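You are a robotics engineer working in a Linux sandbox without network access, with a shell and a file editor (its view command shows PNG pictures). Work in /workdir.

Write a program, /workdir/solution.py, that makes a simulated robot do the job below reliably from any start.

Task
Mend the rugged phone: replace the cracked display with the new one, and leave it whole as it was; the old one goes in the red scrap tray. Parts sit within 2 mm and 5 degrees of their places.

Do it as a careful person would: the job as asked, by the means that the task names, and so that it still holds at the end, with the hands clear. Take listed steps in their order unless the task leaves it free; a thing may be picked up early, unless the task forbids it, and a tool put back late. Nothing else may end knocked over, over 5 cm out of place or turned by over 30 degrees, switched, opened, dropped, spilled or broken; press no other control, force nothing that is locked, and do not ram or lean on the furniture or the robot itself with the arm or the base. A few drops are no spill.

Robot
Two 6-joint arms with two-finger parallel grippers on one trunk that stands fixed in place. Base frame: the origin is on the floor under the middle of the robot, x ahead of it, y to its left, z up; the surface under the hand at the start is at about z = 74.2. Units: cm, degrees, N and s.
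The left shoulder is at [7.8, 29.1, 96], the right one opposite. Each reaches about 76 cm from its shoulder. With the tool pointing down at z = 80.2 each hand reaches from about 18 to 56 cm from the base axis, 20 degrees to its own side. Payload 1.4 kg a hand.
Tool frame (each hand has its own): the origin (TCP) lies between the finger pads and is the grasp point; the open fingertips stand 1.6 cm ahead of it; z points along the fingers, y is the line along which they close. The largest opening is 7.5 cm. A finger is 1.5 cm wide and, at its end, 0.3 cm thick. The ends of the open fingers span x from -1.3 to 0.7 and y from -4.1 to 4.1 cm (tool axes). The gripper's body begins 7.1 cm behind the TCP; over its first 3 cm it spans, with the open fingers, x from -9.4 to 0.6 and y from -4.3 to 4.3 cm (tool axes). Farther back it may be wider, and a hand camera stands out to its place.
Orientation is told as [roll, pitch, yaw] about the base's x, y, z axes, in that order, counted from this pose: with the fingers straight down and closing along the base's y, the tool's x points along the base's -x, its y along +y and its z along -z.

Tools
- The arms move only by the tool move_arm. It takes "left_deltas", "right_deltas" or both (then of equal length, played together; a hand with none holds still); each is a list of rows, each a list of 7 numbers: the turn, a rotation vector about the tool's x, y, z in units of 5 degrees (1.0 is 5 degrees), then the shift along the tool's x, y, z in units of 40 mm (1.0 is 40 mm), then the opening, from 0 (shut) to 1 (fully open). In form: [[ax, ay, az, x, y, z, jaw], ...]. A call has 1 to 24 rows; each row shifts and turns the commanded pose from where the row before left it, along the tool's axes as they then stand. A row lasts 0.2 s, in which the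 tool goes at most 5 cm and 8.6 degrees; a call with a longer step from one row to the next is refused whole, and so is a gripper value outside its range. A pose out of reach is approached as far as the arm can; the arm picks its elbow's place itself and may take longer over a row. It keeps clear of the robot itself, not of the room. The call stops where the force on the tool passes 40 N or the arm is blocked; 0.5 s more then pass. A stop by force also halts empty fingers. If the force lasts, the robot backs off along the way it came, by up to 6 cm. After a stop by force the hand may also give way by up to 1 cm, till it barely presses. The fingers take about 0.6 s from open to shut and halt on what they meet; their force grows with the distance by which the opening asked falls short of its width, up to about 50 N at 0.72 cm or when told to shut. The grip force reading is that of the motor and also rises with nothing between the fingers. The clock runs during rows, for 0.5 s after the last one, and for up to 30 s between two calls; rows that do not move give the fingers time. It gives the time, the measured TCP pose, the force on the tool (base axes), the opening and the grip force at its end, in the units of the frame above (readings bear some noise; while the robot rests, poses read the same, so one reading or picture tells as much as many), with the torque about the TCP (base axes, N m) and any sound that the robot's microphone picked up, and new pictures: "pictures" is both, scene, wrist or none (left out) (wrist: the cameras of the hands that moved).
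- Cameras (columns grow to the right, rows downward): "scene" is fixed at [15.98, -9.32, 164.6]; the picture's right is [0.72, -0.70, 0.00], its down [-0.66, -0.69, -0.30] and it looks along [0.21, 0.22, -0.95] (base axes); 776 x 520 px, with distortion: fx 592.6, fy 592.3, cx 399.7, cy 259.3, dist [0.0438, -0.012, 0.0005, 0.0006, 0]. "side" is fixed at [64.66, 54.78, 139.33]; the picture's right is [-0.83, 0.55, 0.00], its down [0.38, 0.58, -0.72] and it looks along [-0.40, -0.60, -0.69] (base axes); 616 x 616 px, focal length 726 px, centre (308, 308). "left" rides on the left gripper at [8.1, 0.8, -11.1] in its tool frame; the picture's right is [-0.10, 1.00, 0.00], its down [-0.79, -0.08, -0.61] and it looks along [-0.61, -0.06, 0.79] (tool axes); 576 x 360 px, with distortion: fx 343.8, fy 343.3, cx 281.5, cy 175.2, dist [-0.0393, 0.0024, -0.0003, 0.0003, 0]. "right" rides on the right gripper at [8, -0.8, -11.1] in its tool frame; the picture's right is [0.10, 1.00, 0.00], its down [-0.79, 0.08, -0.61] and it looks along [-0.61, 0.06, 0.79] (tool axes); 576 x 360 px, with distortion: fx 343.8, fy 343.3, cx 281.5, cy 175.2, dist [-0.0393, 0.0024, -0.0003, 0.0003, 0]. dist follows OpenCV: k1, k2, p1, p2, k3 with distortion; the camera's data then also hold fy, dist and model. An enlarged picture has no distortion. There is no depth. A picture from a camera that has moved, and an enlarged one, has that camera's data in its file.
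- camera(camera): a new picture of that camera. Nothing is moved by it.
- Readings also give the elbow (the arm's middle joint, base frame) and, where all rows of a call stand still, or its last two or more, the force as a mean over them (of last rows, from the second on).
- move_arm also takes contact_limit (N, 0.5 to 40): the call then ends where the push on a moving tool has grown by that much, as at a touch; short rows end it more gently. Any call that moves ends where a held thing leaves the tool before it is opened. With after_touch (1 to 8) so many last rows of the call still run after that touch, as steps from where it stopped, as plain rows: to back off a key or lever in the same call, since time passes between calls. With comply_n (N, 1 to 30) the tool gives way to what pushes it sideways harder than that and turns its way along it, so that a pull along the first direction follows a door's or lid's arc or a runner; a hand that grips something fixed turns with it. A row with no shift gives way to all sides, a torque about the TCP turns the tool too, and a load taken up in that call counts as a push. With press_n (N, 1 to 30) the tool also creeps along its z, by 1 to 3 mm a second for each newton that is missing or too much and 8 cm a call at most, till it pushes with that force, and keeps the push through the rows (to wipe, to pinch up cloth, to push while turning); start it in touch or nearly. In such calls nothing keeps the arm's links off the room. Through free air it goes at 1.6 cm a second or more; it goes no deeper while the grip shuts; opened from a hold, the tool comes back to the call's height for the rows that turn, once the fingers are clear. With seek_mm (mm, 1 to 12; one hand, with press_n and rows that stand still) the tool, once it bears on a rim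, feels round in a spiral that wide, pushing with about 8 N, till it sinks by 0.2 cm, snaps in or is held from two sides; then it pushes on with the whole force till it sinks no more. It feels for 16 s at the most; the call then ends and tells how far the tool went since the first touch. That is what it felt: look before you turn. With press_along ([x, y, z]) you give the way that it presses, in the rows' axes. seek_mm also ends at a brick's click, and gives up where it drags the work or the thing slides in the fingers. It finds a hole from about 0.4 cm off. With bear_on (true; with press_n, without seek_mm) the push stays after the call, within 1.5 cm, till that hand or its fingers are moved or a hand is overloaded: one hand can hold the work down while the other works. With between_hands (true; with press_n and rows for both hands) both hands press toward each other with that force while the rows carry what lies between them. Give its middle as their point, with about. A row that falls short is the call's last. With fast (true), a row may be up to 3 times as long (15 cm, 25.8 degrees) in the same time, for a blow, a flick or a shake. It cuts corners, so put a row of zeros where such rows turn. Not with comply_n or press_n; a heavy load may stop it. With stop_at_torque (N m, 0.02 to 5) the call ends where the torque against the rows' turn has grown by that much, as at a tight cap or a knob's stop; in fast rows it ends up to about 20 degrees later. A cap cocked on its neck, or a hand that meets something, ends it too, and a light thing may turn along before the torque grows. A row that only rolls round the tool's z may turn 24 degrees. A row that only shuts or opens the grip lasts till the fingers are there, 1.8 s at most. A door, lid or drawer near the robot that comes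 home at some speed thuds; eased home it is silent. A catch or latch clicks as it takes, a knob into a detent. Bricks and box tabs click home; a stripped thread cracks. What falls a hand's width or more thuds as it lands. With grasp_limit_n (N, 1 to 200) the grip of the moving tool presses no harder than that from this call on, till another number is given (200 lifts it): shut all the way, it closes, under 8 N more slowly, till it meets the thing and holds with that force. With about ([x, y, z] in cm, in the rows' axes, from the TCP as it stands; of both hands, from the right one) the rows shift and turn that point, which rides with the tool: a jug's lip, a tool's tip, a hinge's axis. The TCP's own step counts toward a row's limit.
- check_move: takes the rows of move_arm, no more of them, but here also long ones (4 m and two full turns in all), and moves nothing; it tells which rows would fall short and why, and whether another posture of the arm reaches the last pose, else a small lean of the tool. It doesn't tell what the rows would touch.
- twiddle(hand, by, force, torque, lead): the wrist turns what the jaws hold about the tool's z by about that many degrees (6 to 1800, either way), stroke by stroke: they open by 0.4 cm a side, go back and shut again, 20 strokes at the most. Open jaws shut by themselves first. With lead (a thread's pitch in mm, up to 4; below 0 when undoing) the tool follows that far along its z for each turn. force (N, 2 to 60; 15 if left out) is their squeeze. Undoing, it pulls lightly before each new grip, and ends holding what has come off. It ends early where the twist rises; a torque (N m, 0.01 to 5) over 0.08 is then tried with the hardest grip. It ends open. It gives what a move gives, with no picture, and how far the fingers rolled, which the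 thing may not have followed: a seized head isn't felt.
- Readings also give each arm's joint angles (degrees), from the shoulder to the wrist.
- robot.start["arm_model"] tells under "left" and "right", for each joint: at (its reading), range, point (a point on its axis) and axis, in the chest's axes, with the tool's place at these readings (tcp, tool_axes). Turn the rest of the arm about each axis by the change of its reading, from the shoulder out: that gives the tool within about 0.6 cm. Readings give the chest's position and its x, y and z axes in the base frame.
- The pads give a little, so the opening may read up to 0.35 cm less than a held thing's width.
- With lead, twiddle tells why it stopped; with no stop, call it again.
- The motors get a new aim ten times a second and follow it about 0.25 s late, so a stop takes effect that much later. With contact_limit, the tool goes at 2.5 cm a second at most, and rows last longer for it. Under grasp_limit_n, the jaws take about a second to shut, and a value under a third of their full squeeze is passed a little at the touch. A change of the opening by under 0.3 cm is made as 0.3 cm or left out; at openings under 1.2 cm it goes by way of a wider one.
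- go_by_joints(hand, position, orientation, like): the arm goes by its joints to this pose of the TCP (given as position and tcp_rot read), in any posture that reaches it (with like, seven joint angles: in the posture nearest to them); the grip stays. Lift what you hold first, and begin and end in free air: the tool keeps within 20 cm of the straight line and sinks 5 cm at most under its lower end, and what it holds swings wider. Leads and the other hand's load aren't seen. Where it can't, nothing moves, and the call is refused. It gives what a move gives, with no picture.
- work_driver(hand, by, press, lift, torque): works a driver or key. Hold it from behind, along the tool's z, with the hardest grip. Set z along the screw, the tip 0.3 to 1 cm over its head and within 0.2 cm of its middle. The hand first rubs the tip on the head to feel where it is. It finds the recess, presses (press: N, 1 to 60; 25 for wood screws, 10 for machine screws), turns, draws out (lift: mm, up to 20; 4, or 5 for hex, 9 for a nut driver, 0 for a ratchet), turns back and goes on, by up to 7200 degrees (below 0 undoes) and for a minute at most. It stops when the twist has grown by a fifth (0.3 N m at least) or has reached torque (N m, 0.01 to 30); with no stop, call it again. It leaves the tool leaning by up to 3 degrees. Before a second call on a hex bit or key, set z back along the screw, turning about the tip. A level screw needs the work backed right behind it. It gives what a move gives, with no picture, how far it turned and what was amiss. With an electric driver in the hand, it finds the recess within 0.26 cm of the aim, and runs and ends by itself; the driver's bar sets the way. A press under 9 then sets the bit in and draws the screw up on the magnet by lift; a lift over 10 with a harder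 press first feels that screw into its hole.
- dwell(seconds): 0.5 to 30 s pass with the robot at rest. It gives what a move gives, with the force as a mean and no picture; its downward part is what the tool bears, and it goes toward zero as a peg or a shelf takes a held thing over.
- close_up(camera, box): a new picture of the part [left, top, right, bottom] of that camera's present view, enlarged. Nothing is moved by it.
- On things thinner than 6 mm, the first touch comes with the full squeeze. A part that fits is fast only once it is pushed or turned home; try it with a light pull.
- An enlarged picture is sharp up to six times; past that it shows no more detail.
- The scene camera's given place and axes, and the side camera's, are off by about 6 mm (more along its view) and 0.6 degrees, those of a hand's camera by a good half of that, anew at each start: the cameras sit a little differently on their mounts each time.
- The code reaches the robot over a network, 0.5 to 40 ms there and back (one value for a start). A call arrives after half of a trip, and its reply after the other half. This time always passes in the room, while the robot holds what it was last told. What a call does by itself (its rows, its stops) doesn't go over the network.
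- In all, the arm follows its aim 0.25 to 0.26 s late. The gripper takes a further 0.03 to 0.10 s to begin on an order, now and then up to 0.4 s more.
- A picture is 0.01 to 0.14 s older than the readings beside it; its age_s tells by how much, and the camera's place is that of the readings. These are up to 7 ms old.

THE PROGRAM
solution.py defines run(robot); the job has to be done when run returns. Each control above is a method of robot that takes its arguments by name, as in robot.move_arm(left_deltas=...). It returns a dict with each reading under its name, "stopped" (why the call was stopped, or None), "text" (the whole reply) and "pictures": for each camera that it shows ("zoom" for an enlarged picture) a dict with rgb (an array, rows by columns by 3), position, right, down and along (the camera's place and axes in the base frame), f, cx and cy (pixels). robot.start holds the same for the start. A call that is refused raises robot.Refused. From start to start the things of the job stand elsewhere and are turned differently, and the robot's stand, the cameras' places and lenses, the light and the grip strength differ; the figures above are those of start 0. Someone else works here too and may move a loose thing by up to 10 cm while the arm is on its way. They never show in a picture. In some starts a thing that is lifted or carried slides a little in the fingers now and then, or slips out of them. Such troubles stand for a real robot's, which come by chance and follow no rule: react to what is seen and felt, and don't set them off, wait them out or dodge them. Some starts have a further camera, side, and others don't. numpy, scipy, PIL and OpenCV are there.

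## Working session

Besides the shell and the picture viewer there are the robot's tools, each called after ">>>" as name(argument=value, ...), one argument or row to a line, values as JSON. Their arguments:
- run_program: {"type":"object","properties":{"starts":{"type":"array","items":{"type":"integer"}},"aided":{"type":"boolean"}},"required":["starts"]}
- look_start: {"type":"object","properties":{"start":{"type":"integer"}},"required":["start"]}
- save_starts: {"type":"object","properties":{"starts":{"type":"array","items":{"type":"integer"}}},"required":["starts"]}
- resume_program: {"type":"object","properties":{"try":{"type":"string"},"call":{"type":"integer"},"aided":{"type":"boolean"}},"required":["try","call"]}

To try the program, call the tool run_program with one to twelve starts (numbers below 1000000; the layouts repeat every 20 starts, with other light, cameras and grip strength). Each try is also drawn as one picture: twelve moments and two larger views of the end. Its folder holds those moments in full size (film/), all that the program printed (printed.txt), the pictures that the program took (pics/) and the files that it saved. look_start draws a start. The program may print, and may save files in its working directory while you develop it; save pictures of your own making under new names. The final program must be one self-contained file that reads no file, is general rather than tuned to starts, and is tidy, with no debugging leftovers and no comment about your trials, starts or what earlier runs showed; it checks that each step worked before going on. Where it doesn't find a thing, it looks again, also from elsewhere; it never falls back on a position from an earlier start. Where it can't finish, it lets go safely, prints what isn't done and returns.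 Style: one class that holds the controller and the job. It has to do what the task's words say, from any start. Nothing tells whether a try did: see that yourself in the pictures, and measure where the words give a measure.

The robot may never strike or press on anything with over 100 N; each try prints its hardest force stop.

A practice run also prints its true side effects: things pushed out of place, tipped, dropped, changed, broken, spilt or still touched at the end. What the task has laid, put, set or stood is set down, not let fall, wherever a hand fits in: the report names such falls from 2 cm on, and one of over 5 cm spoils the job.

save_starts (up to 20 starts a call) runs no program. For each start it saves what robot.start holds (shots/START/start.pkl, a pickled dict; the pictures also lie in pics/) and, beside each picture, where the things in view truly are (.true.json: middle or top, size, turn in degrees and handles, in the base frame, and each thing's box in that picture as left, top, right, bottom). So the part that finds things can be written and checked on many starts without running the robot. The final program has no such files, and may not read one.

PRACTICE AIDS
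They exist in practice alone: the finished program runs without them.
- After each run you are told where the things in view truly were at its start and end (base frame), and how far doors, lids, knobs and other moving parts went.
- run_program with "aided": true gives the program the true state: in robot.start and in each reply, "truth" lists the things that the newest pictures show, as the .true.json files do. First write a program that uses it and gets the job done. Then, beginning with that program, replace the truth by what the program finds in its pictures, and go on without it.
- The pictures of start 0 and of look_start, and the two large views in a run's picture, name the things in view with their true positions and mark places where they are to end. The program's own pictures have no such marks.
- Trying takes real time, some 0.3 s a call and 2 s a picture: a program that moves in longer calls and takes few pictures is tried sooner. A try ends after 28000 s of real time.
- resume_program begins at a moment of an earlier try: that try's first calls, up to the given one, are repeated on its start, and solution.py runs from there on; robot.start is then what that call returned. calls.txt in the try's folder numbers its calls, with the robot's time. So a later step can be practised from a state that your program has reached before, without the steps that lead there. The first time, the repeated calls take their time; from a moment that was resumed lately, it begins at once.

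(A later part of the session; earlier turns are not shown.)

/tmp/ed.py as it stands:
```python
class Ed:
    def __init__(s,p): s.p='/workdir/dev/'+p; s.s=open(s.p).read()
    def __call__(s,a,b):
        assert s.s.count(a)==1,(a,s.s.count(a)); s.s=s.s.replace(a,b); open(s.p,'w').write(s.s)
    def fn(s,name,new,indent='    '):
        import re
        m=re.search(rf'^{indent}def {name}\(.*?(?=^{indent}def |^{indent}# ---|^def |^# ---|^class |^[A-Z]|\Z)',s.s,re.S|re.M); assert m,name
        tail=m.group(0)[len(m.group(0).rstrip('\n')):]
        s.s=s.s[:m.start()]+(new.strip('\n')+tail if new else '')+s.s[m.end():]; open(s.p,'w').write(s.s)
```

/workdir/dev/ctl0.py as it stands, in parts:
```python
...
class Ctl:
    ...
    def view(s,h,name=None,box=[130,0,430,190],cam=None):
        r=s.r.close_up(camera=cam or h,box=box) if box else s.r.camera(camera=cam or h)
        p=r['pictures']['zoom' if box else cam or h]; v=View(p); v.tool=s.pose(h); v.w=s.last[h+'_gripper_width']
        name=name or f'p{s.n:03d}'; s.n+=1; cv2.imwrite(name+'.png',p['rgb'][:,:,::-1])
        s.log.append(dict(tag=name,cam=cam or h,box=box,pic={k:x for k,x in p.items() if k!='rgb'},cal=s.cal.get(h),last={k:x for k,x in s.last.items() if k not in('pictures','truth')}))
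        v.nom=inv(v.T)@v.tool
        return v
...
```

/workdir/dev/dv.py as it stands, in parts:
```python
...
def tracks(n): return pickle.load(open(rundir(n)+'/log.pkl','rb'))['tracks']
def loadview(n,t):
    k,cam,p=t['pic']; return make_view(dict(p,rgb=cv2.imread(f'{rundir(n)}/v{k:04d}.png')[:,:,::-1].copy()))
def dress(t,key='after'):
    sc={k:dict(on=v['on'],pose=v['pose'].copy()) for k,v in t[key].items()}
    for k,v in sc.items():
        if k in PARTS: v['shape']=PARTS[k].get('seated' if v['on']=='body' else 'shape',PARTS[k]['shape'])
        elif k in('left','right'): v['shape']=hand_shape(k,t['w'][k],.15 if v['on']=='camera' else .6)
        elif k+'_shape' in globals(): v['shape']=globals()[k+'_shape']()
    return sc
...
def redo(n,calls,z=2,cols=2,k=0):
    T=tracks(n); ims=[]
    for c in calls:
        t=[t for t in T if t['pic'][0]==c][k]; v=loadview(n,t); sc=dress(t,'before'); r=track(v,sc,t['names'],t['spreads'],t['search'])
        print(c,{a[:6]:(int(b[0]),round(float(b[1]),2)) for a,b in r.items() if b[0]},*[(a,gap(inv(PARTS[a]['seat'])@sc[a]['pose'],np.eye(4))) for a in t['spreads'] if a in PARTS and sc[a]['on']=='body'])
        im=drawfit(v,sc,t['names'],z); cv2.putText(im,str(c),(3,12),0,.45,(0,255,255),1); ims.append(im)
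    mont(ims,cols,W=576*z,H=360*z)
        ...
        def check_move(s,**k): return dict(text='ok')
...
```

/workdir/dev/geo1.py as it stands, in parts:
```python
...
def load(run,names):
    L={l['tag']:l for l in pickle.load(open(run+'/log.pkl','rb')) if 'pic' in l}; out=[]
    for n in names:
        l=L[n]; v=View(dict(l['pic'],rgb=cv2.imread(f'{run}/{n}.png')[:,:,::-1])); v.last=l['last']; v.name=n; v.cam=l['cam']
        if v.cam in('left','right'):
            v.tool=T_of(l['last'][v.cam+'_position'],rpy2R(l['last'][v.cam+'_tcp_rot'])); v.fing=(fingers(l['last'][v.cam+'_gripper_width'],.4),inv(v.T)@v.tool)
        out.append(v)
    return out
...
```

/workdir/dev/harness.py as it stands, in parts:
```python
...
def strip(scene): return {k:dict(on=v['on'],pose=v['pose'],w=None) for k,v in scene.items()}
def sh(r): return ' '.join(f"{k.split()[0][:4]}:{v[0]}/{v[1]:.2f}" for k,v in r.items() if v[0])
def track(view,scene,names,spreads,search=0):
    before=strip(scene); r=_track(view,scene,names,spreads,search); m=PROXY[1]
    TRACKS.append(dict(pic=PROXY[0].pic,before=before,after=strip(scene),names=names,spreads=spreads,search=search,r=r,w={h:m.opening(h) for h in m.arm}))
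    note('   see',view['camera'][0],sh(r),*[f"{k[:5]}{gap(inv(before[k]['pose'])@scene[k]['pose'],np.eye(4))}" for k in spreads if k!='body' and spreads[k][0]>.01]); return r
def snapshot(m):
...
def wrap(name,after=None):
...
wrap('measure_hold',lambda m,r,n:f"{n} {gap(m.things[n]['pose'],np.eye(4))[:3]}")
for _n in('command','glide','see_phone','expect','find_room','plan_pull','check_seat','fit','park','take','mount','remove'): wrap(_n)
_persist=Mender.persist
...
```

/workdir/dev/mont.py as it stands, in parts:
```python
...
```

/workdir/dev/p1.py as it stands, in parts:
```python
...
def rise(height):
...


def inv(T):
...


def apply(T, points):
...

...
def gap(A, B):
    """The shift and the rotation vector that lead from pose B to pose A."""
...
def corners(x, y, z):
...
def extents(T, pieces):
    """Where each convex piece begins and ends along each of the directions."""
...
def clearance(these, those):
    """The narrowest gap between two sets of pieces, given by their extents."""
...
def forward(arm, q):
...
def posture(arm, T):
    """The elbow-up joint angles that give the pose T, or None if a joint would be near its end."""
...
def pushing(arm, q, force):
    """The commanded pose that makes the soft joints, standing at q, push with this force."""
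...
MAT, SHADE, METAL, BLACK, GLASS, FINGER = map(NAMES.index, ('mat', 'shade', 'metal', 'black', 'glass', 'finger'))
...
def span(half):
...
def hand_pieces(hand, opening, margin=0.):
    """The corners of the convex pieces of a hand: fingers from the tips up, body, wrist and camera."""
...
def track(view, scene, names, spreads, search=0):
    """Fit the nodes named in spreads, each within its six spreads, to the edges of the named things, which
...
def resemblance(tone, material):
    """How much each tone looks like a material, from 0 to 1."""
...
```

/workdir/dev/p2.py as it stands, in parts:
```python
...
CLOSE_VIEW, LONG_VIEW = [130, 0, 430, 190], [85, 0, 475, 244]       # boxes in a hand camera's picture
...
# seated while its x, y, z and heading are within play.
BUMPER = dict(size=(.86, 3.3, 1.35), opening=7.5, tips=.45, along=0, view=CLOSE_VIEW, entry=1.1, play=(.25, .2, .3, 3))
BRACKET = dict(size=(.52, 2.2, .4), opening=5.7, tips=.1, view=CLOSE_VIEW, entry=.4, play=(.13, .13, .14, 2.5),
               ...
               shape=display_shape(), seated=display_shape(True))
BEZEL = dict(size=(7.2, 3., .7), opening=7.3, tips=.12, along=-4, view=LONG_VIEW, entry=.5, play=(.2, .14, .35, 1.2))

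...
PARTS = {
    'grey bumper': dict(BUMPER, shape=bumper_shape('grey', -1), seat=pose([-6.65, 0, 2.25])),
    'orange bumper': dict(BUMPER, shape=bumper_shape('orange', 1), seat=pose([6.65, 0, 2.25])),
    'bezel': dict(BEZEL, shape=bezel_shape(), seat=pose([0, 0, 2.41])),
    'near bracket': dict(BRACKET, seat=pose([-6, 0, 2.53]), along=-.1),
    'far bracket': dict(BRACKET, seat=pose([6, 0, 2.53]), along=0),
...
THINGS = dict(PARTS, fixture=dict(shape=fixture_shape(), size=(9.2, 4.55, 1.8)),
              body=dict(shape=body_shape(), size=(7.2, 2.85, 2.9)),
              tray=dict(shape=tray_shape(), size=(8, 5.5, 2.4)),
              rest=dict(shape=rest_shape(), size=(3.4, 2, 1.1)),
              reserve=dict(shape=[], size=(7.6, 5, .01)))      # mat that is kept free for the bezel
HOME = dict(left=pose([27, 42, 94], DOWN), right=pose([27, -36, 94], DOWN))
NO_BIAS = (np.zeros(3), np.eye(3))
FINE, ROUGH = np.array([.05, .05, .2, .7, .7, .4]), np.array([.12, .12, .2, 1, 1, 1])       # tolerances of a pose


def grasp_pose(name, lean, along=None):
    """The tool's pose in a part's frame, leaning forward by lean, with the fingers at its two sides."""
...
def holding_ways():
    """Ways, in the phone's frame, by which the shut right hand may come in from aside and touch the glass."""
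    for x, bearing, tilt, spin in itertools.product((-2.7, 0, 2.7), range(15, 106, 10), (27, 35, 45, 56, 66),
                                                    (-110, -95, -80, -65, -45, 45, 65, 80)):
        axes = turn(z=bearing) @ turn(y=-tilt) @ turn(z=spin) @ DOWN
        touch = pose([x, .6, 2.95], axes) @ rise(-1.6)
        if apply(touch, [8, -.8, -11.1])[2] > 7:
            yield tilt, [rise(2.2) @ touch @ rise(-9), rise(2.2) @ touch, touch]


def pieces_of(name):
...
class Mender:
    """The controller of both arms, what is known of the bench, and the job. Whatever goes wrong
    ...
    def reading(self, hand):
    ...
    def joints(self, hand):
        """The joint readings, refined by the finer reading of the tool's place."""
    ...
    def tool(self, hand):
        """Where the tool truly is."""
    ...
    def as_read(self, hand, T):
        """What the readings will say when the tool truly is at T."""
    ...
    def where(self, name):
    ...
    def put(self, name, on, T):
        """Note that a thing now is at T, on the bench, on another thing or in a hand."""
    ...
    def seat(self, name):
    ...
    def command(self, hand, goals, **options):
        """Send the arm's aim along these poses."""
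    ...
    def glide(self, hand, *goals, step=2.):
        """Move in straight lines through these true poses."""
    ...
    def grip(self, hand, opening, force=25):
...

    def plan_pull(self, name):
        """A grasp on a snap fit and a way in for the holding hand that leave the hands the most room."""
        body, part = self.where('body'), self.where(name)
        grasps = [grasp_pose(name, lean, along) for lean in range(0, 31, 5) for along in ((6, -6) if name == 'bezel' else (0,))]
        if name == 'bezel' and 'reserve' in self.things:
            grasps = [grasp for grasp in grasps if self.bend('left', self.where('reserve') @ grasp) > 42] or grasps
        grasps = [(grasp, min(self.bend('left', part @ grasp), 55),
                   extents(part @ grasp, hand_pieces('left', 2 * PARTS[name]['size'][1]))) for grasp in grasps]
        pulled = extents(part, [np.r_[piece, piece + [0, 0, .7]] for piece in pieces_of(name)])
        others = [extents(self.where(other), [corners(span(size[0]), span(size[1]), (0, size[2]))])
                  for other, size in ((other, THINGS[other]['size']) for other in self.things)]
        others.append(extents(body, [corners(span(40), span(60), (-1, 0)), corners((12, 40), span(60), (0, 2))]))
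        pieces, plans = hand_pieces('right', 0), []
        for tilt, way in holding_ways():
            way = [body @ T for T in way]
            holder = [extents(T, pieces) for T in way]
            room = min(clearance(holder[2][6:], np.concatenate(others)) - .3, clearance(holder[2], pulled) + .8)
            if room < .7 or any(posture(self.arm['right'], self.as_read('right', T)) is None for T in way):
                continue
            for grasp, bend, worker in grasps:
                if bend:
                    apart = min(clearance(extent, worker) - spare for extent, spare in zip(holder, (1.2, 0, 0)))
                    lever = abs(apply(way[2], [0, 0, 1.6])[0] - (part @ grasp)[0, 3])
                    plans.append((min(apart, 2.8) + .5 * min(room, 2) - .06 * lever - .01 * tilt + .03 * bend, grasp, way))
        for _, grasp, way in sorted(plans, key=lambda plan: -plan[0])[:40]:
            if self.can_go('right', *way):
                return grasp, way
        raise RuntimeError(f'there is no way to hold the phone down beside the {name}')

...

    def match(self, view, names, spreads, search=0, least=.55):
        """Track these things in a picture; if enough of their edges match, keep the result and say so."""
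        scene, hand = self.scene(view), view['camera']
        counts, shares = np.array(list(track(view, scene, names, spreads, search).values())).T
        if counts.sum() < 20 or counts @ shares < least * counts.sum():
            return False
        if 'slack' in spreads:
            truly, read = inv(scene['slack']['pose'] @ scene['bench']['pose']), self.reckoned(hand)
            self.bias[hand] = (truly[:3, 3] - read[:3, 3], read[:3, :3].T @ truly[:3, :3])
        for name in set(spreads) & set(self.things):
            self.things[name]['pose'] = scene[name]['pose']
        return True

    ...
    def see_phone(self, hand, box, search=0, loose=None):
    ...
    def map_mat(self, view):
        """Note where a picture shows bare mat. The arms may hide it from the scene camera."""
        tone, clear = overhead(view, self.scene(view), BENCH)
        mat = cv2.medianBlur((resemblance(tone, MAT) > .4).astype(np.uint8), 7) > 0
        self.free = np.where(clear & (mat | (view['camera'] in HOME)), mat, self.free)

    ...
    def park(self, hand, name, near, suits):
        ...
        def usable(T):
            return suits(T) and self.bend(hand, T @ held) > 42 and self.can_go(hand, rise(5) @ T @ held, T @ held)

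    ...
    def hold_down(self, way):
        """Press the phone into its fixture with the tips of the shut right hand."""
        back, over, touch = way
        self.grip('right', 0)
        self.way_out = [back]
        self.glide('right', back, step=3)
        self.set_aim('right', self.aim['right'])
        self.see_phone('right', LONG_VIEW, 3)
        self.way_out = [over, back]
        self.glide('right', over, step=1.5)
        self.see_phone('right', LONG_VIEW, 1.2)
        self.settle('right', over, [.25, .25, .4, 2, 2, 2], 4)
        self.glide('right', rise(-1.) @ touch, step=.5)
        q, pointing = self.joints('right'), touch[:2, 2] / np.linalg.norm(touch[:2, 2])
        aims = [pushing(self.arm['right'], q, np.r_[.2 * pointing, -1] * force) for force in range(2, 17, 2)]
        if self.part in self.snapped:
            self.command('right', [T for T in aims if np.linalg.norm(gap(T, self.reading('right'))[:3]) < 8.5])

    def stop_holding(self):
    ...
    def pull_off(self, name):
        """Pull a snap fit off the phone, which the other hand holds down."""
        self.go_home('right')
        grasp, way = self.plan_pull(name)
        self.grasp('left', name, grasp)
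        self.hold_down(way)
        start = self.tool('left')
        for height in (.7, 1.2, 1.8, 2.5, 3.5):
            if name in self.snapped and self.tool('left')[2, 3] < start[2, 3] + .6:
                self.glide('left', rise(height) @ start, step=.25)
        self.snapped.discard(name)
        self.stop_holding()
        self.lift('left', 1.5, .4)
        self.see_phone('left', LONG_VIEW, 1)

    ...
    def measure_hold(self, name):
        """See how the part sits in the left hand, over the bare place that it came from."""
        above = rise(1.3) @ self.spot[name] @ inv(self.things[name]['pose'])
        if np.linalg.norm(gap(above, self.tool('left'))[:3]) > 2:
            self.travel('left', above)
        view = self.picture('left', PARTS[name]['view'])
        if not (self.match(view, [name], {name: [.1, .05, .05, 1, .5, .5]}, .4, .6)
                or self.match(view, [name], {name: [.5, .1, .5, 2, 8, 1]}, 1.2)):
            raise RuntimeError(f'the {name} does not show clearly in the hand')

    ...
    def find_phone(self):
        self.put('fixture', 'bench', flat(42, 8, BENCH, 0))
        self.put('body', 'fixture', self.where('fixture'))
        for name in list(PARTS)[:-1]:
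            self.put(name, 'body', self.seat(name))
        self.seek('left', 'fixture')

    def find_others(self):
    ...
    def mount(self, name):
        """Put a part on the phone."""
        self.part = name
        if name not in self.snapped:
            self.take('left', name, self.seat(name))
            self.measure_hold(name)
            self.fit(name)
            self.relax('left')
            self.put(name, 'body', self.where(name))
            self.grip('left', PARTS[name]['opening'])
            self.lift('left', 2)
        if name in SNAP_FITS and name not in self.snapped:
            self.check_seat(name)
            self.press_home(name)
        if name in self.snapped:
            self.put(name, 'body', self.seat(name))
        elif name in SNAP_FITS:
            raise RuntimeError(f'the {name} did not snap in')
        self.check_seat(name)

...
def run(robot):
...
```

```bash
cd /workdir && cat > /tmp/e1.py <<'EOF'
from ed import Ed
e=Ed('p2.py')
e('''search=0, least=.55):
        """Track these things in a picture; if enough of their edges match, keep the result and say so."""
        scene, hand = self.scene(view), view['camera']
        counts, shares = np.array(list(track(view, scene, names, spreads, search).values())).T
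        if counts.sum() < 20 or counts @ shares < least * counts.sum():
            return False
''','''search=0, least=.6):
        """Track these things in a picture; if enough of their edges match, keep the result and say so."""
        scene, hand = self.scene(view), view['camera']
        if track(view, scene, names, spreads, search) < least:
            return False
''')
e("resemblance(tone, MAT) > .4","resemblance(tone, SHADE) > .4")
e.fn('can_go','''
    def can_go(self, **ways):
        rows = {hand + '_deltas': self.rows(hand, [self.as_read(hand, T) for T in way]) for hand, way in ways.items()}
        return 'would fall short' not in self.robot.check_move(**rows)['text']
''')
e("self.can_go(hand, rise(5) @ T @ held, T @ held)","self.can_go(**{hand: [rise(5) @ T @ held, T @ held]})")
e.fn('plan_pull','''
    def strength(self, T):
        """The hardest push that the soft right arm can give at T, and its direction."""
        direction = np.r_[.2 * T[:2, 2] / np.linalg.norm(T[:2, 2]), -1]
        q = posture(self.arm['right'], self.as_read('right', T))
        give = np.linalg.norm(gap(pushing(self.arm['right'], q, 10 * direction), forward(self.arm['right'], q))[:3])
        return min(16, 10 * MOST_GIVE / give), direction

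    def plan_pull(self, name):
        """A grasp on a snap fit and a way in for the holding hand, with room between the hands and force to spare."""
        body, part = self.where('body'), self.where(name)
        grasps = [grasp_pose(name, lean, along) for lean in range(0, 31, 5) for along in PARTS[name]['pull_at']]
        if name == 'bezel' and 'reserve' in self.things:
            grasps = [grasp for grasp in grasps if self.bend('left', self.where('reserve') @ grasp) > 42] or grasps
        grasps = [(grasp, min(self.bend('left', part @ grasp), 55), apply(PARTS[name]['seat'] @ grasp, [0, 0, 1.6])[0],
                   extents(part @ grasp, hand_pieces('left', 2 * PARTS[name]['size'][1]))) for grasp in grasps]
        pulled = extents(part, [np.r_[piece, piece + [0, 0, .7]] for piece in pieces_of(name)])
        others = [extents(self.where(other), [corners(span(size[0]), span(size[1]), (0, size[2]))])
                  for other, size in ((other, THINGS[other]['size']) for other in self.things)]
        others.append(extents(body, [corners(span(40), span(60), (-1, 0)), corners((12, 40), span(60), (0, 2))]))
        pieces, plans = hand_pieces('right', 0), []
        for hold_at, tilt, way in holding_ways():
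            way = [body @ T for T in way]
            holder = [extents(T, pieces) for T in way]
            room = min(clearance(holder[2][6:], np.concatenate(others)) - .3, clearance(holder[2], pulled) + .8)
            if room < .7 or any(posture(self.arm['right'], self.as_read('right', T)) is None for T in way):
                continue
            strength = self.strength(way[2])[0]
            for grasp, bend, pull_at, worker in grasps:
                apart = min(clearance(extent, worker) - spare for extent, spare in zip(holder, (1.2, 0, 0)))
                spare = min(strength - holding_force(pull_at, hold_at), 3)
                merit = min(apart, 2.8) + .5 * min(room, 2) + .1 * (2.5 + self.attempt) * spare - .01 * tilt + .03 * bend
                if bend and apart > .5:
                    plans.append((merit, grasp, way))
        for _, grasp, way in sorted(plans, key=lambda plan: -plan[0])[:40]:
            if self.can_go(left=[part @ grasp] * 4, right=[self.tool('right')] + way):
                return grasp, way
        raise RuntimeError(f'there is no way to hold the phone down beside the {name}')
''')
e('''    for x, bearing, tilt, spin in itertools.product((-2.7, 0, 2.7), range(15, 106, 10), (27, 35, 45, 56, 66),
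''','''    for x, bearing, tilt, spin in itertools.product(np.linspace(-2.7, 2.7, 5), range(15, 106, 10), (27, 35, 45, 56, 66),
''')
e('''            yield tilt, [rise(2.2) @ touch @ rise(-9), rise(2.2) @ touch, touch]
''','''            yield x, tilt, [rise(2.2) @ touch @ rise(-9), rise(2.2) @ touch, touch]


def holding_force(pull_at, hold_at):
    """The push that keeps the phone from tipping about its other end when a snap fit is pulled off."""
    end = THINGS['body']['size'][0]
    return (SNAP_FORCE * (end + abs(pull_at)) - WEIGHT * end) / (end + hold_at * np.sign(pull_at))
''')
e('''NO_BIAS = (np.zeros(3), np.eye(3))
''','''NO_BIAS = (np.zeros(3), np.eye(3))
SNAP_FORCE, WEIGHT = 7., 2.         # the pull that a snap fit withstands, and the phone's weight
MOST_GIVE = 10.                     # how far a pushing arm's aim may lie from its tool
''')
e("along=0, view=CLOSE_VIEW, entry=1.1, play=(.25, .2, .3, 3))","along=0, view=CLOSE_VIEW, entry=1.1, play=(.25, .2, .3, 3),\n              pull_at=(0,))")
e("entry=.5, play=(.2, .14, .35, 1.2))","entry=.5, play=(.2, .14, .35, 1.2),\n             pull_at=(6, -6))")
e('''        self.see_phone('right', LONG_VIEW, 3)
''','''        self.see_phone('right', LONG_VIEW, 5)
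''')
e('''        q, pointing = self.joints('right'), touch[:2, 2] / np.linalg.norm(touch[:2, 2])
        aims = [pushing(self.arm['right'], q, np.r_[.2 * pointing, -1] * force) for force in range(2, 17, 2)]
        if self.part in self.snapped:
            self.command('right', [T for T in aims if np.linalg.norm(gap(T, self.reading('right'))[:3]) < 8.5])
''','''        q, (strength, direction) = self.joints('right'), self.strength(touch)
        if self.part in self.snapped:
            self.command('right', [pushing(self.arm['right'], q, direction * force) for force in np.linspace(2, strength, 8)])
''')
e('''        self.snapped.discard(name)
        self.stop_holding()
''','''        if name in self.snapped:
            self.glide('left', rise(-.2) @ start, step=.25)
            raise RuntimeError(f'the {name} did not come off')
        self.stop_holding()
''')
e("{name: [.1, .05, .05, 1, .5, .5]}, .4, .6)","{name: [.2, .05, .2, 1, .5, .5]}, .4, .65)")
e('''            self.put(name, 'body', self.where(name))
            self.grip('left', PARTS[name]['opening'])
''','''            self.put(name, 'body', self.seat(name))
            self.grip('left', PARTS[name]['opening'])
''')
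e=Ed('harness.py')
e('''def sh(r): return ' '.join(f"{k.split()[0][:4]}:{v[0]}/{v[1]:.2f}" for k,v in r.items() if v[0])
''','')
e("view['camera'][0],sh(r),","view['camera'][0],names[0][:7],f's{search:g}',f'{r:.2f}',")
e("for _n in('command','glide','see_phone','expect','find_room','plan_pull',","""wrap('plan_pull',lambda m,r,n:f"{n} at {r[0][0,3]:.1f} lean {np.degrees(np.arcsin(r[0][0,2])):.0f} hold {apply(inv(m.where('body'))@r[1][2],[0,0,1.6])[0]:.1f} strength {m.strength(r[1][2])[0]:.1f}")
for _n in('command','glide','see_phone','expect','find_room','pull_off',""")
e=Ed('dv.py')
e("{a[:6]:(int(b[0]),round(float(b[1]),2)) for a,b in r.items() if b[0]}","round(r,2)")
EOF
PYTHONPATH=dev python3 /tmp/e1.py
cat > dev/mk.sh <<'EOF'
#!/bin/bash
# mk.sh [RUN:START CALL first-step-text]
cd /workdir; cat dev/p1.py dev/p2.py dev/harness.py > solution.py
if [ -n "$1" ]; then d=$(printf %03d ${1%:*})_start${1#*:}; ls runs/$d/state$(printf %04d $2).pkl; printf "_run=run\ndef run(robot): _run(robot,'$d/state%04d.pkl','$3')\n" $2 >> solution.py; fi
python3 -m py_compile solution.py; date
EOF
dev/mk.sh; grep -n "pop\|=====" runs/041_start*/dev.txt | head -70; cat /tmp/t7.py
```

```text
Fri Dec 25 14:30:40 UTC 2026
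runs/041_start22/dev.txt:1:[0] ===== find_phone t=0
runs/041_start22/dev.txt:4:[6] ===== find_others t=6
runs/041_start22/dev.txt:9:[10] ===== get_ready right t=6
runs/041_start22/dev.txt:11:[16] ===== get_ready left t=19
runs/041_start22/dev.txt:14:[24] ===== keep_room t=29
runs/041_start22/dev.txt:35:[45] =====  grey bumper t=29
runs/041_start22/dev.txt:68:[103] HEARD pop
runs/041_start22/dev.txt:72:[119] =====  orange bumper t=129
runs/041_start22/dev.txt:85:[149] HEARD pop
runs/041_start22/dev.txt:89:[165] =====  bezel t=186
runs/041_start22/dev.txt:102:[194] HEARD pop
runs/041_start22/dev.txt:110:[425] ===== withdraw t=696
runs/041_start27/dev.txt:1:[0] ===== find_phone t=0
runs/041_start27/dev.txt:4:[6] ===== find_others t=7
runs/041_start27/dev.txt:9:[10] ===== get_ready right t=7
runs/041_start27/dev.txt:11:[16] ===== get_ready left t=20
runs/041_start27/dev.txt:14:[23] ===== keep_room t=29
runs/041_start27/dev.txt:15:[24] =====  grey bumper t=29
runs/041_start27/dev.txt:28:[48] HEARD pop
runs/041_start27/dev.txt:32:[64] =====  orange bumper t=92
runs/041_start27/dev.txt:44:[96] HEARD pop
runs/041_start27/dev.txt:49:[113] =====  bezel t=150
runs/041_start27/dev.txt:61:[135] HEARD pop
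runs/041_start27/dev.txt:67:[180] =====  near bracket t=245
runs/041_start27/dev.txt:78:[206] =====  far bracket t=273
runs/041_start27/dev.txt:92:[247] ===== scrap cracked display t=315
runs/041_start27/dev.txt:110:[286] =====  new display t=364
runs/041_start27/dev.txt:127:[315] =====  far bracket t=392
runs/041_start27/dev.txt:229:[629] =====  near bracket t=668
runs/041_start27/dev.txt:350:[834] =====  bezel t=858
runs/041_start27/dev.txt:374:[894] =====  orange bumper t=917
runs/041_start27/dev.txt:394:[940] =====  grey bumper t=965
runs/041_start27/dev.txt:416:[986] ===== withdraw t=1016
runs/041_start31/dev.txt:1:[0] ===== find_phone t=0
runs/041_start31/dev.txt:4:[6] ===== find_others t=7
runs/041_start31/dev.txt:9:[10] ===== get_ready right t=7
runs/041_start31/dev.txt:11:[16] ===== get_ready left t=21
runs/041_start31/dev.txt:14:[24] ===== keep_room t=30
runs/041_start31/dev.txt:15:[25] =====  grey bumper t=30
runs/041_start31/dev.txt:28:[49] HEARD pop
runs/041_start31/dev.txt:32:[65] =====  orange bumper t=97
runs/041_start31/dev.txt:45:[93] HEARD pop
runs/041_start31/dev.txt:49:[110] =====  bezel t=160
runs/041_start31/dev.txt:62:[138] HEARD pop
runs/041_start31/dev.txt:70:[310] ===== withdraw t=458
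runs/041_start32/dev.txt:1:[0] ===== find_phone t=0
runs/041_start32/dev.txt:4:[6] ===== find_others t=6
runs/041_start32/dev.txt:9:[10] ===== get_ready right t=6
runs/041_start32/dev.txt:11:[16] ===== get_ready left t=20
runs/041_start32/dev.txt:14:[25] ===== keep_room t=30
runs/041_start32/dev.txt:15:[26] =====  grey bumper t=30
runs/041_start32/dev.txt:27:[49] HEARD pop
runs/041_start32/dev.txt:32:[65] =====  orange bumper t=96
runs/041_start32/dev.txt:45:[93] HEARD pop
runs/041_start32/dev.txt:49:[110] =====  bezel t=159
runs/041_start32/dev.txt:67:[169] HEARD pop
runs/041_start32/dev.txt:70:[178] =====  near bracket t=243
runs/041_start32/dev.txt:89:[211] ===== withdraw t=277
import sys,json,time; sys.path.insert(0,'/workdir/dev')
from dv import *
ims=[]; cache={}
for s in map(int,sys.argv[1:] or range(20)):
    class R:
        start=pickle.load(open(f'/workdir/shots/{s}/start.pkl','rb'))
        def check_move(s,**k): return dict(text='ok')
    m=Mender(R()); m.things,_=pickle.load(open(f'/tmp/lay{s}.pkl','rb')); P=m.where('fixture')[:2,3]
    m.free=((GRID>P+[-21.5,-29.5])&(GRID<P+[12,31.5])).all(-1); m.vantages=lambda *a:[]
    for n in list(PARTS)[:-1]: m.put(n,'body',m.seat(n))
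    out=[]
    try:
        m.keep_room(); out.append(m.where('reserve')[:2,3]-P)
        for n in list(PARTS)[:-2]:
            key=(n,tuple(P))
            if key not in cache or n=="bezel": cache[key]=m.plan_pull(n)[0] if n in SNAP_FITS else m.best_grasp('left',n,m.where(n))[0]
            held=cache[key]
            if n=='bezel': m.things.pop('reserve'); out.append(f'G{held[0,3]:.0f}')
            near,suits=m.parking(n); t0=time.time()
            T=m.find_room('left',n,near,lambda T:suits(T) and m.bend('left',T@held)>42); m.put(n,'bench',T); out.append((T[:2,3]-P).round()); 
            if time.time()-t0>1: out.append(f'{time.time()-t0:.0f}s')
    except RuntimeError as e: out.append(str(e))
    print(s,P,*out,flush=True); im=freemap(m); cv2.putText(im,str(s),(700,30),0,1,(0,255,255),2); ims.append(im)
mont(ims,4,W=500,H=280)
```

```bash
cd /workdir && cat > /tmp/t11.py <<'EOF'
import sys,json,time; sys.path.insert(0,'/workdir/dev')
from dv import *
for s in map(int,sys.argv[1:]):
    class R:
        start=pickle.load(open(f'/workdir/shots/{s}/start.pkl','rb'))
        def check_move(s,**k): return dict(text='ok')
    m=Mender(R()); m.things,_=pickle.load(open(f'/tmp/lay{s}.pkl','rb')); P=m.where('fixture')[:2,3]
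    for n in list(PARTS)[:-1]: m.put(n,'body',m.seat(n))
    out=[]
    for n in ('grey bumper','orange bumper','bezel'):
        t0=time.time()
        try:
            g,w=m.plan_pull(n); a=apply(PARTS[n]['seat']@g,[0,0,1.6])[0]; t=apply(inv(m.where('body'))@w[2],[0,0,1.6])[0]
            apart=clearance(extents(w[2],hand_pieces('right',0)),extents(m.where(n)@g,hand_pieces('left',6.5)))
            out.append(f"{n[:4]} a{a:.0f} lean{np.degrees(np.arcsin(g[0,2])):.0f} t{t:.1f} S{m.strength(w[2])[0]:.1f} need{holding_force(a,t):.1f} ap{apart:.1f} {time.time()-t0:.0f}s |")
        except RuntimeError as e: out.append(str(e))
        del m.things[n]
    print(s,P.round(),*out,flush=True)
EOF
(python3 /tmp/t11.py 0 1 7 8 10 &  python3 /tmp/t11.py 11 12 13 15 2; wait)
```

```text
11 [43. 10.] grey a-6 lean30 t1.3 S16.0 need13.7 ap3.4 15s | oran a7 lean5 t1.3 S12.1 need9.7 ap2.5 16s | beze a-6 lean30 t1.3 S16.0 need13.0 ap2.5 16s |
0 [38. 10.] grey a-6 lean15 t2.7 S16.0 need18.0 ap3.3 16s | oran a7 lean0 t1.3 S12.7 need9.7 ap3.1 18s | beze a6 lean0 t-0.0 S16.0 need10.9 ap3.2 17s |
1 [43. -0.] grey a-6 lean30 t1.3 S16.0 need13.7 ap3.4 14s | oran a7 lean20 t-0.0 S13.8 need11.7 ap3.4 15s | beze a-6 lean30 t1.3 S16.0 need13.0 ap2.5 15s |
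12 [48. 14.] grey a-6 lean30 t-0.0 S13.8 need11.2 ap4.0 16s | oran a7 lean15 t0.0 S9.8 need11.7 ap3.2 18s | beze a6 lean25 t-1.4 S11.1 need13.7 ap0.5 14s |
7 [48.  4.] grey a-6 lean30 t-0.0 S16.0 need11.2 ap4.0 13s | oran a7 lean20 t-0.0 S11.7 need11.7 ap3.4 15s | beze a-6 lean30 t1.4 S16.0 need13.0 ap1.9 14s |
13 [43. 20.] grey a-6 lean30 t-0.0 S13.2 need11.2 ap4.0 17s | oran a7 lean0 t1.3 S9.8 need9.7 ap3.3 19s | beze a6 lean0 t-0.0 S12.4 need10.9 ap3.2 15s |
8 [38. 14.] grey a-6 lean15 t2.7 S15.9 need18.0 ap3.3 17s | oran a7 lean0 t1.3 S11.1 need9.7 ap3.3 20s | beze a6 lean0 t-0.0 S14.9 need10.9 ap3.2 17s |
15 [38.  4.] grey a-6 lean15 t2.7 S16.0 need18.0 ap3.3 16s | oran a7 lean0 t1.3 S13.9 need9.7 ap3.1 17s | beze a6 lean0 t-0.0 S16.0 need10.9 ap3.2 15s |
2 [43. -0.] grey a-6 lean30 t1.3 S16.0 need13.7 ap3.4 14s | oran a7 lean20 t-0.0 S13.8 need11.7 ap3.4 15s | beze a-6 lean30 t1.3 S16.0 need13.0 ap2.5 14s |
10 [43.  4.] grey a-6 lean30 t1.3 S16.0 need13.7 ap3.4 16s | oran a7 lean10 t1.4 S12.2 need9.8 ap3.4 17s | beze a-6 lean30 t1.3 S16.0 need13.0 ap2.5 16s |
```

```bash
cd /workdir && cat > /tmp/t12.py <<'EOF'
# track the held part in the align pictures
import sys; sys.path.insert(0,'/workdir/dev')
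from dv import *
n=sys.argv[1]; T=tracks(n); seen=set(); ims=[]
for t in T:
    c=t['pic'][0]; held=[k for k,v in t['after'].items() if v['on']=='left' and k in PARTS]
    if not held or c in seen or c<int(sys.argv[2]) or c>int(sys.argv[3]): continue
    seen.add(c); h=held[0]; v=loadview(n,t); sc=dress(t,'after'); b=sc[h]['pose']
    r=track(v,sc,[h],{h:[.2,.05,.2,1,1,.5]})
    print(c,h,t['names'][0],round(r,2),gap(inv(b)@sc[h]['pose'],np.eye(4)),flush=True)
EOF
python3 /tmp/t12.py 41:27 286 1000
```

```text
302 new display new display 0.92 [ 0.   -0.    0.01 -0.01 -0.11 -0.04]
306 new display fixture 0.93 [ 0.01  0.    0.01 -0.1  -0.26 -0.03]
309 new display fixture 0.75 [ 0.01  0.   -0.01  0.08 -0.18  0.04]
311 new display fixture 1.0 [ 0.07  0.   -0.08 -0.02 -0.32 -0.01]
339 far bracket far bracket 1.0 [-0.05  0.    0.04  0.05 -1.03 -0.01]
342 far bracket fixture 0.54 [-0.03  0.    0.03  0.06 -0.49 -0.01]
355 far bracket fixture 0.55 [ 0.02 -0.    0.01  0.08 -0.48 -0.01]
360 far bracket fixture 0.54 [ 0.04  0.   -0.01  0.15 -0.43 -0.03]
362 far bracket fixture 0.24 [ 0.01  0.    0.02  0.1  -0.06 -0.02]
369 far bracket fixture 0.25 [-0.   -0.    0.02  0.09 -0.15 -0.01]
382 far bracket fixture 0.54 [ 0.03  0.    0.    0.1  -0.69 -0.01]
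385 far bracket fixture 0.64 [-0.06  0.    0.05  0.07 -0.79 -0.01]
389 far bracket fixture 0.24 [-0.01 -0.    0.03  0.15 -0.17 -0.03]
402 far bracket fixture 0.57 [-0.03 -0.    0.04  0.13 -0.65 -0.03]
404 far bracket fixture 0.24 [ 0.07  0.01  0.09  0.92 -0.   -0.14]
408 far bracket fixture 0.45 [-0.    0.    0.02  0.09 -0.44 -0.01]
421 far bracket fixture 0.42 [-0.01  0.    0.03  0.15 -0.36 -0.03]
424 far bracket fixture 0.66 [-0.01  0.01  0.02  0.06 -0.73 -0.01]
428 far bracket fixture 0.53 [ 0.    0.    0.02  0.07 -0.52 -0.01]
431 far bracket fixture 0.5 [-0.01 -0.01  0.03  0.13 -0.36 -0.02]
433 far bracket fixture 0.23 [ 0.    0.    0.02  0.1  -0.08 -0.02]
436 far bracket fixture 0.48 [-0.   -0.01  0.02  0.13 -0.31 -0.02]
438 far bracket fixture 0.22 [ 0.02  0.    0.01  0.04  0.   -0.01]
445 far bracket fixture 0.52 [-0.02 -0.    0.03  0.04 -0.49 -0.01]
448 far bracket fixture 0.36 [ 0.02 -0.    0.01  0.03 -0.11 -0.01]
450 far bracket fixture 0.22 [ 0.01  0.    0.02  0.09 -0.   -0.01]
453 far bracket fixture 0.49 [ 0.04  0.   -0.    0.14 -0.22 -0.02]
466 far bracket fixture 0.36 [-0.01  0.01  0.03  0.13 -0.31 -0.02]
479 far bracket fixture 0.23 [ 0.06 -0.    0.09  0.49  0.01 -0.07]
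491 far bracket fixture 0.56 [-0.02  0.    0.03  0.09 -0.65 -0.01]
495 far bracket fixture 0.55 [-0.04  0.01  0.04  0.17 -0.55 -0.04]
497 far bracket fixture 0.25 [-0.   -0.    0.03  0.05 -0.14 -0.01]
499 far bracket fixture 0.49 [ 0.01  0.    0.02  0.13 -0.41 -0.02]
512 far bracket fixture 0.66 [-0.04  0.02  0.04  0.04 -0.71 -0.01]
514 far bracket fixture 0.22 [ 0.01  0.    0.02  0.12 -0.05 -0.02]
521 far bracket fixture 0.45 [ 0.04  0.    0.    0.08 -0.12 -0.01]
526 far bracket fixture 0.62 [-0.02 -0.    0.03  0.08 -0.79 -0.01]
538 far bracket fixture 0.51 [-0.02 -0.01  0.03  0.03 -0.67  0.  ]
540 far bracket fixture 0.23 [ 0.    0.    0.04 -0.12 -0.17  0.02]
546 far bracket far bracket 1.0 [-0.06  0.    0.05  0.04 -1.02 -0.01]
550 far bracket fixture 0.67 [-0.01  0.01  0.02 -0.02 -0.6   0.01]
554 far bracket fixture 0.5 [ 0.02 -0.01  0.    0.13 -0.37 -0.02]
560 far bracket fixture 0.46 [-0.   -0.02  0.02  0.12 -0.23 -0.02]
564 far bracket fixture 0.57 [ 0.   -0.01  0.02  0.12 -0.52 -0.02]
569 far bracket fixture 0.56 [ 0.    0.    0.02  0.16 -0.48 -0.03]
572 far bracket fixture 0.58 [-0.03 -0.01  0.03  0.1  -0.6  -0.01]
574 far bracket fixture 0.33 [ 0.   -0.01  0.02  0.03 -0.15  0.  ]
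578 far bracket fixture 0.34 [ 0.01 -0.01  0.02  0.04 -0.21 -0.  ]
583 far bracket fixture 0.6 [-0.03 -0.    0.05  0.07 -0.66 -0.01]
585 far bracket fixture 0.26 [-0.01 -0.01  0.04  0.01 -0.19 -0.  ]
593 far bracket fixture 0.44 [-0.01 -0.01  0.03 -0.09 -0.44  0.02]
596 far bracket fixture 0.59 [-0.01  0.    0.03 -0.07 -0.64  0.01]
600 far bracket fixture 0.62 [ 0.03 -0.01  0.01  0.02 -0.71  0.  ]
604 far bracket fixture 0.52 [ 0.01 -0.01  0.02 -0.   -0.41  0.  ]
606 far bracket fixture 0.23 [ 0.01 -0.    0.03 -0.06 -0.08  0.01]
620 far bracket fixture 0.37 [ 0.01 -0.    0.05 -0.16 -0.22  0.02]
623 far bracket fixture 0.38 [ 0.    0.    0.05 -0.3  -0.21  0.05]
625 far bracket fixture 0.24 [ 0.01 -0.01  0.05 -0.35 -0.02  0.05]
649 near bracket near bracket 0.99 [-0.02  0.    0.03  0.02 -0.07 -0.02]
652 near bracket fixture 0.34 [ 0.   -0.01  0.03  0.01 -0.02  0.  ]
658 near bracket fixture 0.4 [-0.01  0.    0.05 -0.02 -0.12  0.01]
660 near bracket fixture 0.04 [ 0.   -0.    0.    0.06  0.01 -0.02]
690 near bracket near bracket 0.91 [ 0.09  0.01 -0.14  0.09 -0.01 -0.02]
693 near bracket fixture 0.29 [ 0.03  0.02 -0.02 -0.04 -0.05  0.01]
698 near bracket fixture 0.27 [ 0.03  0.   -0.01  0.05  0.12 -0.02]
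703 near bracket fixture 0.34 [ 0.05  0.02 -0.04  0.01  0.04 -0.01]
705 near bracket fixture 0.26 [ 0.01  0.    0.01  0.07  0.03 -0.03]
707 near bracket fixture 0.31 [ 0.03 -0.   -0.01  0.04  0.03 -0.01]
709 near bracket fixture 0.28 [ 0.02  0.    0.   -0.02  0.02  0.01]
718 near bracket fixture 0.32 [ 0.04  0.01 -0.02 -0.01  0.03  0.  ]
720 near bracket fixture 0.32 [ 0.03  0.01 -0.    0.01  0.02 -0.01]
722 near bracket fixture 0.28 [ 0.01 -0.02  0.03  0.05 -0.05 -0.01]
725 near bracket fixture 0.36 [ 0.03 -0.01  0.01  0.02 -0.02  0.  ]
730 near bracket fixture 0.32 [ 0.03 -0.01  0.01  0.07 -0.04 -0.02]
732 near bracket fixture 0.41 [ 0.05  0.02 -0.03 -0.05 -0.01  0.01]
735 near bracket fixture 0.34 [ 0.03 -0.01  0.01 -0.03  0.08  0.02]
738 near bracket fixture 0.29 [ 0.03 -0.    0.   -0.01  0.06 -0.  ]
740 near bracket fixture 0.28 [ 0.03  0.    0.   -0.05  0.01  0.02]
745 near bracket fixture 0.28 [ 0.04  0.01 -0.01 -0.04  0.05  0.01]
747 near bracket fixture 0.33 [ 0.04  0.01 -0.01 -0.04 -0.01  0.01]
752 near bracket fixture 0.24 [ 0.02 -0.    0.01 -0.08  0.01  0.03]
754 near bracket fixture 0.22 [ 0.19  0.    0.15  0.07 -0.02 -0.02]
758 near bracket fixture 0.32 [ 0.02 -0.01  0.02 -0.1  -0.06  0.05]
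760 near bracket fixture 0.33 [ 0.04  0.    0.   -0.1   0.02  0.03]
766 near bracket near bracket 1.0 [ 0.1   0.01 -0.14  0.04 -0.07 -0.  ]
769 near bracket fixture 0.23 [ 0.02  0.01  0.   -0.08 -0.01  0.02]
774 near bracket fixture 0.29 [ 0.01  0.01  0.01 -0.03  0.02  0.01]
776 near bracket fixture 0.26 [ 0.02  0.    0.    0.07  0.06 -0.03]
778 near bracket fixture 0.38 [ 0.01  0.    0.01  0.1  -0.01 -0.03]
780 near bracket fixture 0.29 [ 0.03 -0.01 -0.    0.12  0.05 -0.04]
785 near bracket fixture 0.32 [ 0.02 -0.01  0.01  0.07  0.   -0.01]
787 near bracket fixture 0.35 [ 0.03  0.01 -0.    0.04 -0.   -0.01]
789 near bracket fixture 0.21 [ 0.18 -0.    0.14  0.1  -0.   -0.03]
818 near bracket near bracket 0.96 [ 0.1   0.   -0.15  0.01  0.03  0.01]
821 near bracket fixture 0.31 [ 0.03 -0.01 -0.02 -0.01  0.01  0.02]
824 near bracket fixture 0.39 [ 0.01  0.    0.    0.07  0.   -0.02]
826 near bracket fixture 0.25 [ 0.02  0.    0.02  0.09 -0.01 -0.03]
828 near bracket fixture 0.34 [ 0.02 -0.    0.01  0.08 -0.02 -0.02]
830 near bracket fixture 0.08 [-0.    0.   -0.01 -0.   -0.01 -0.  ]
853 bezel bezel 1.0 [-0.02  0.    0.    0.    0.14 -0.  ]
857 bezel fixture 1.0 [-0.02  0.    0.   -0.02  0.16 -0.01]
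868 bezel fixture 0.98 [-0.03 -0.    0.01  0.04  0.16 -0.  ]
873 bezel fixture 1.0 [-0.02 -0.    0.    0.12  0.14  0.01]
875 bezel fixture 0.98 [-0.02  0.    0.03 -0.02 -0.2  -0.  ]
914 orange bumper orange bumper 0.71 [-0.03 -0.    0.03 -0.02 -0.47 -0.  ]
918 orange bumper fixture 0.99 [ 0.06  0.   -0.03 -0.04 -0.89  0.05]
924 orange bumper fixture 0.98 [ 0.05  0.01 -0.02 -0.03 -0.87  0.05]
927 orange bumper fixture 0.95 [ 0.06  0.   -0.03 -0.05 -0.87  0.04]
964 grey bumper grey bumper 0.87 [-0.    0.    0.    0.09  0.    0.  ]
967 grey bumper fixture 0.68 [ 0.01  0.   -0.02  0.01 -0.01 -0.02]
973 grey bumper fixture 0.98 [ 0.01 -0.   -0.02  0.04 -0.01 -0.01]
```

```bash
cd /workdir && cat > /tmp/t13.py <<'EOF'
import sys,json,time,cProfile,pstats; sys.path.insert(0,'/workdir/dev')
from dv import *
s=0
class R:
    start=pickle.load(open(f'/workdir/shots/{s}/start.pkl','rb'))
    def check_move(s,**k): return dict(text='ok')
m=Mender(R()); m.things,_=pickle.load(open(f'/tmp/lay{s}.pkl','rb'))
for n in list(PARTS)[:-1]: m.put(n,'body',m.seat(n))
print(len(list(holding_ways())))
cProfile.run("m.plan_pull('bezel')",'/tmp/prof'); pstats.Stats('/tmp/prof').sort_stats('cumtime').print_stats(10)
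EOF
python3 /tmp/t13.py | tail -18
sed -i "s/b=sc\[h\]\['pose'\]/b=sc[h]['pose']; sc[h]['shape']=PARTS[h].get('seated',PARTS[h]['shape']) if t['names'][0]=='fixture' and 'bracket' in h else sc[h]['shape']/" /tmp/t12.py; python3 /tmp/t12.py 41:27 339 440;  python3 /tmp/t12.py 41:27 640 780
```

```text
         15060204 function calls (15060176 primitive calls) in 21.961 seconds

   Ordered by: cumulative time
   List reduced from 138 to 10 due to restriction <10>

   ncalls  tottime  percall  cumtime  percall filename:lineno(function)
        1    0.000    0.000   21.961   21.961 {built-in method builtins.exec}
        1    0.000    0.000   21.960   21.960 <string>:1(<module>)
        1    0.138    0.138   21.960   21.960 <string>:337(plan_pull)
     3950    0.093    0.000   14.690    0.004 <string>:152(posture)
     3950    0.496    0.000   14.568    0.004 <string>:138(inverse)
     1074    0.004    0.000   11.271    0.010 {built-in method builtins.any}
     4056    0.014    0.000   11.268    0.003 <string>:354(<genexpr>)
    78855    3.676    0.000    7.195    0.000 <string>:118(chain)
    36976    0.246    0.000    5.717    0.000 <string>:133(jacobian)
    43268    3.340    0.000    4.807    0.000 <string>:94(clearance)


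339 far bracket far bracket 1.0 [-0.05  0.    0.04  0.05 -1.03 -0.01]
342 far bracket fixture 0.78 [ 0.01 -0.01  0.02  0.04 -0.   -0.01]
355 far bracket fixture 0.8 [ 0.03 -0.    0.01 -0.05  0.01  0.01]
360 far bracket fixture 0.79 [ 0.01 -0.    0.02 -0.05 -0.18  0.01]
362 far bracket fixture 1.0 [-0.03  0.01  0.04 -0.01 -0.45 -0.  ]
369 far bracket fixture 0.82 [ 0.05 -0.   -0.   -0.04  0.19 -0.  ]
382 far bracket fixture 0.81 [ 0.01  0.    0.02 -0.06 -0.33  0.01]
385 far bracket fixture 0.89 [-0.11  0.01  0.08 -0.09 -0.79  0.03]
389 far bracket fixture 0.81 [ 0.01 -0.    0.02  0.   -0.23 -0.01]
402 far bracket fixture 0.8 [ 0.    0.    0.02 -0.05 -0.31  0.  ]
404 far bracket fixture 0.69 [ 0.04  0.    0.01 -0.57 -0.19  0.1 ]
408 far bracket fixture 0.79 [ 0.02  0.    0.01 -0.03 -0.18 -0.  ]
421 far bracket fixture 0.81 [ 0.    0.01  0.02 -0.02 -0.36 -0.01]
424 far bracket fixture 0.94 [-0.03 -0.    0.04  0.11 -0.47 -0.05]
428 far bracket fixture 0.86 [ 0.06 -0.01 -0.01 -0.01  0.2  -0.  ]
431 far bracket fixture 0.91 [-0.05  0.    0.06 -0.04 -0.48  0.  ]
433 far bracket fixture 0.79 [ 0.03 -0.    0.01  0.02  0.09 -0.01]
436 far bracket fixture 0.91 [-0.07  0.01  0.06  0.07 -0.66 -0.03]
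438 far bracket fixture 0.81 [ 0.03 -0.    0.01 -0.04  0.35 -0.  ]
649 near bracket near bracket 0.99 [-0.02  0.    0.03  0.02 -0.07 -0.02]
652 near bracket fixture 0.86 [-0.04 -0.    0.09  0.04 -0.29 -0.02]
658 near bracket fixture 0.95 [ 0.07 -0.01 -0.05  0.01  0.09 -0.03]
660 near bracket fixture 0.85 [ 0.03  0.01  0.03  0.16 -0.06 -0.06]
690 near bracket near bracket 0.91 [ 0.09  0.01 -0.14  0.09 -0.01 -0.02]
693 near bracket fixture 0.89 [ 0.13  0.01 -0.17  0.01 -0.31  0.01]
698 near bracket fixture 0.92 [ 0.19  0.01 -0.24  0.08  0.08 -0.02]
703 near bracket fixture 0.9 [ 0.18  0.01 -0.23  0.07  0.05 -0.02]
705 near bracket fixture 0.96 [ 0.21  0.01 -0.27  0.11  0.09 -0.04]
707 near bracket fixture 0.98 [ 0.2   0.01 -0.25  0.06  0.03 -0.02]
709 near bracket fixture 0.97 [ 0.19  0.01 -0.24  0.01 -0.04 -0.  ]
718 near bracket fixture 0.93 [ 0.22  0.01 -0.27 -0.02  0.22  0.  ]
720 near bracket fixture 0.86 [ 0.2   0.01 -0.24  0.01  0.17 -0.  ]
722 near bracket fixture 0.91 [ 0.22  0.01 -0.27 -0.01  0.17  0.  ]
725 near bracket fixture 0.94 [ 0.21  0.01 -0.25 -0.05  0.06  0.02]
730 near bracket fixture 0.88 [ 0.2   0.01 -0.24  0.01  0.12 -0.01]
732 near bracket fixture 0.98 [ 0.19  0.01 -0.22 -0.01 -0.09  0.01]
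735 near bracket fixture 0.93 [ 0.25  0.01 -0.29 -0.08  0.27  0.02]
738 near bracket fixture 0.95 [ 0.21  0.01 -0.24 -0.06  0.12  0.02]
740 near bracket fixture 0.98 [ 0.22  0.01 -0.25 -0.1   0.03  0.04]
745 near bracket fixture 0.95 [ 0.23  0.01 -0.27 -0.    0.   -0.01]
747 near bracket fixture 0.97 [ 0.2   0.01 -0.23 -0.04 -0.07  0.01]
752 near bracket fixture 0.97 [ 0.19  0.   -0.22 -0.02  0.07 -0.  ]
754 near bracket fixture 0.9 [ 0.12  0.01 -0.15 -0.25 -0.06  0.1 ]
758 near bracket fixture 0.89 [ 0.2   0.01 -0.23 -0.11  0.25  0.04]
760 near bracket fixture 0.98 [ 0.19  0.01 -0.21 -0.12 -0.09  0.05]
766 near bracket near bracket 1.0 [ 0.1   0.01 -0.14  0.04 -0.07 -0.  ]
769 near bracket fixture 0.92 [ 0.11  0.02 -0.13 -0.08 -0.42  0.03]
774 near bracket fixture 0.94 [ 0.22  0.01 -0.27 -0.04  0.14  0.02]
776 near bracket fixture 0.92 [ 0.23  0.01 -0.28  0.06  0.15 -0.02]
778 near bracket fixture 0.9 [ 0.21  0.01 -0.25  0.1   0.11 -0.03]
780 near bracket fixture 0.98 [ 0.21  0.01 -0.25  0.09  0.14 -0.03]
```

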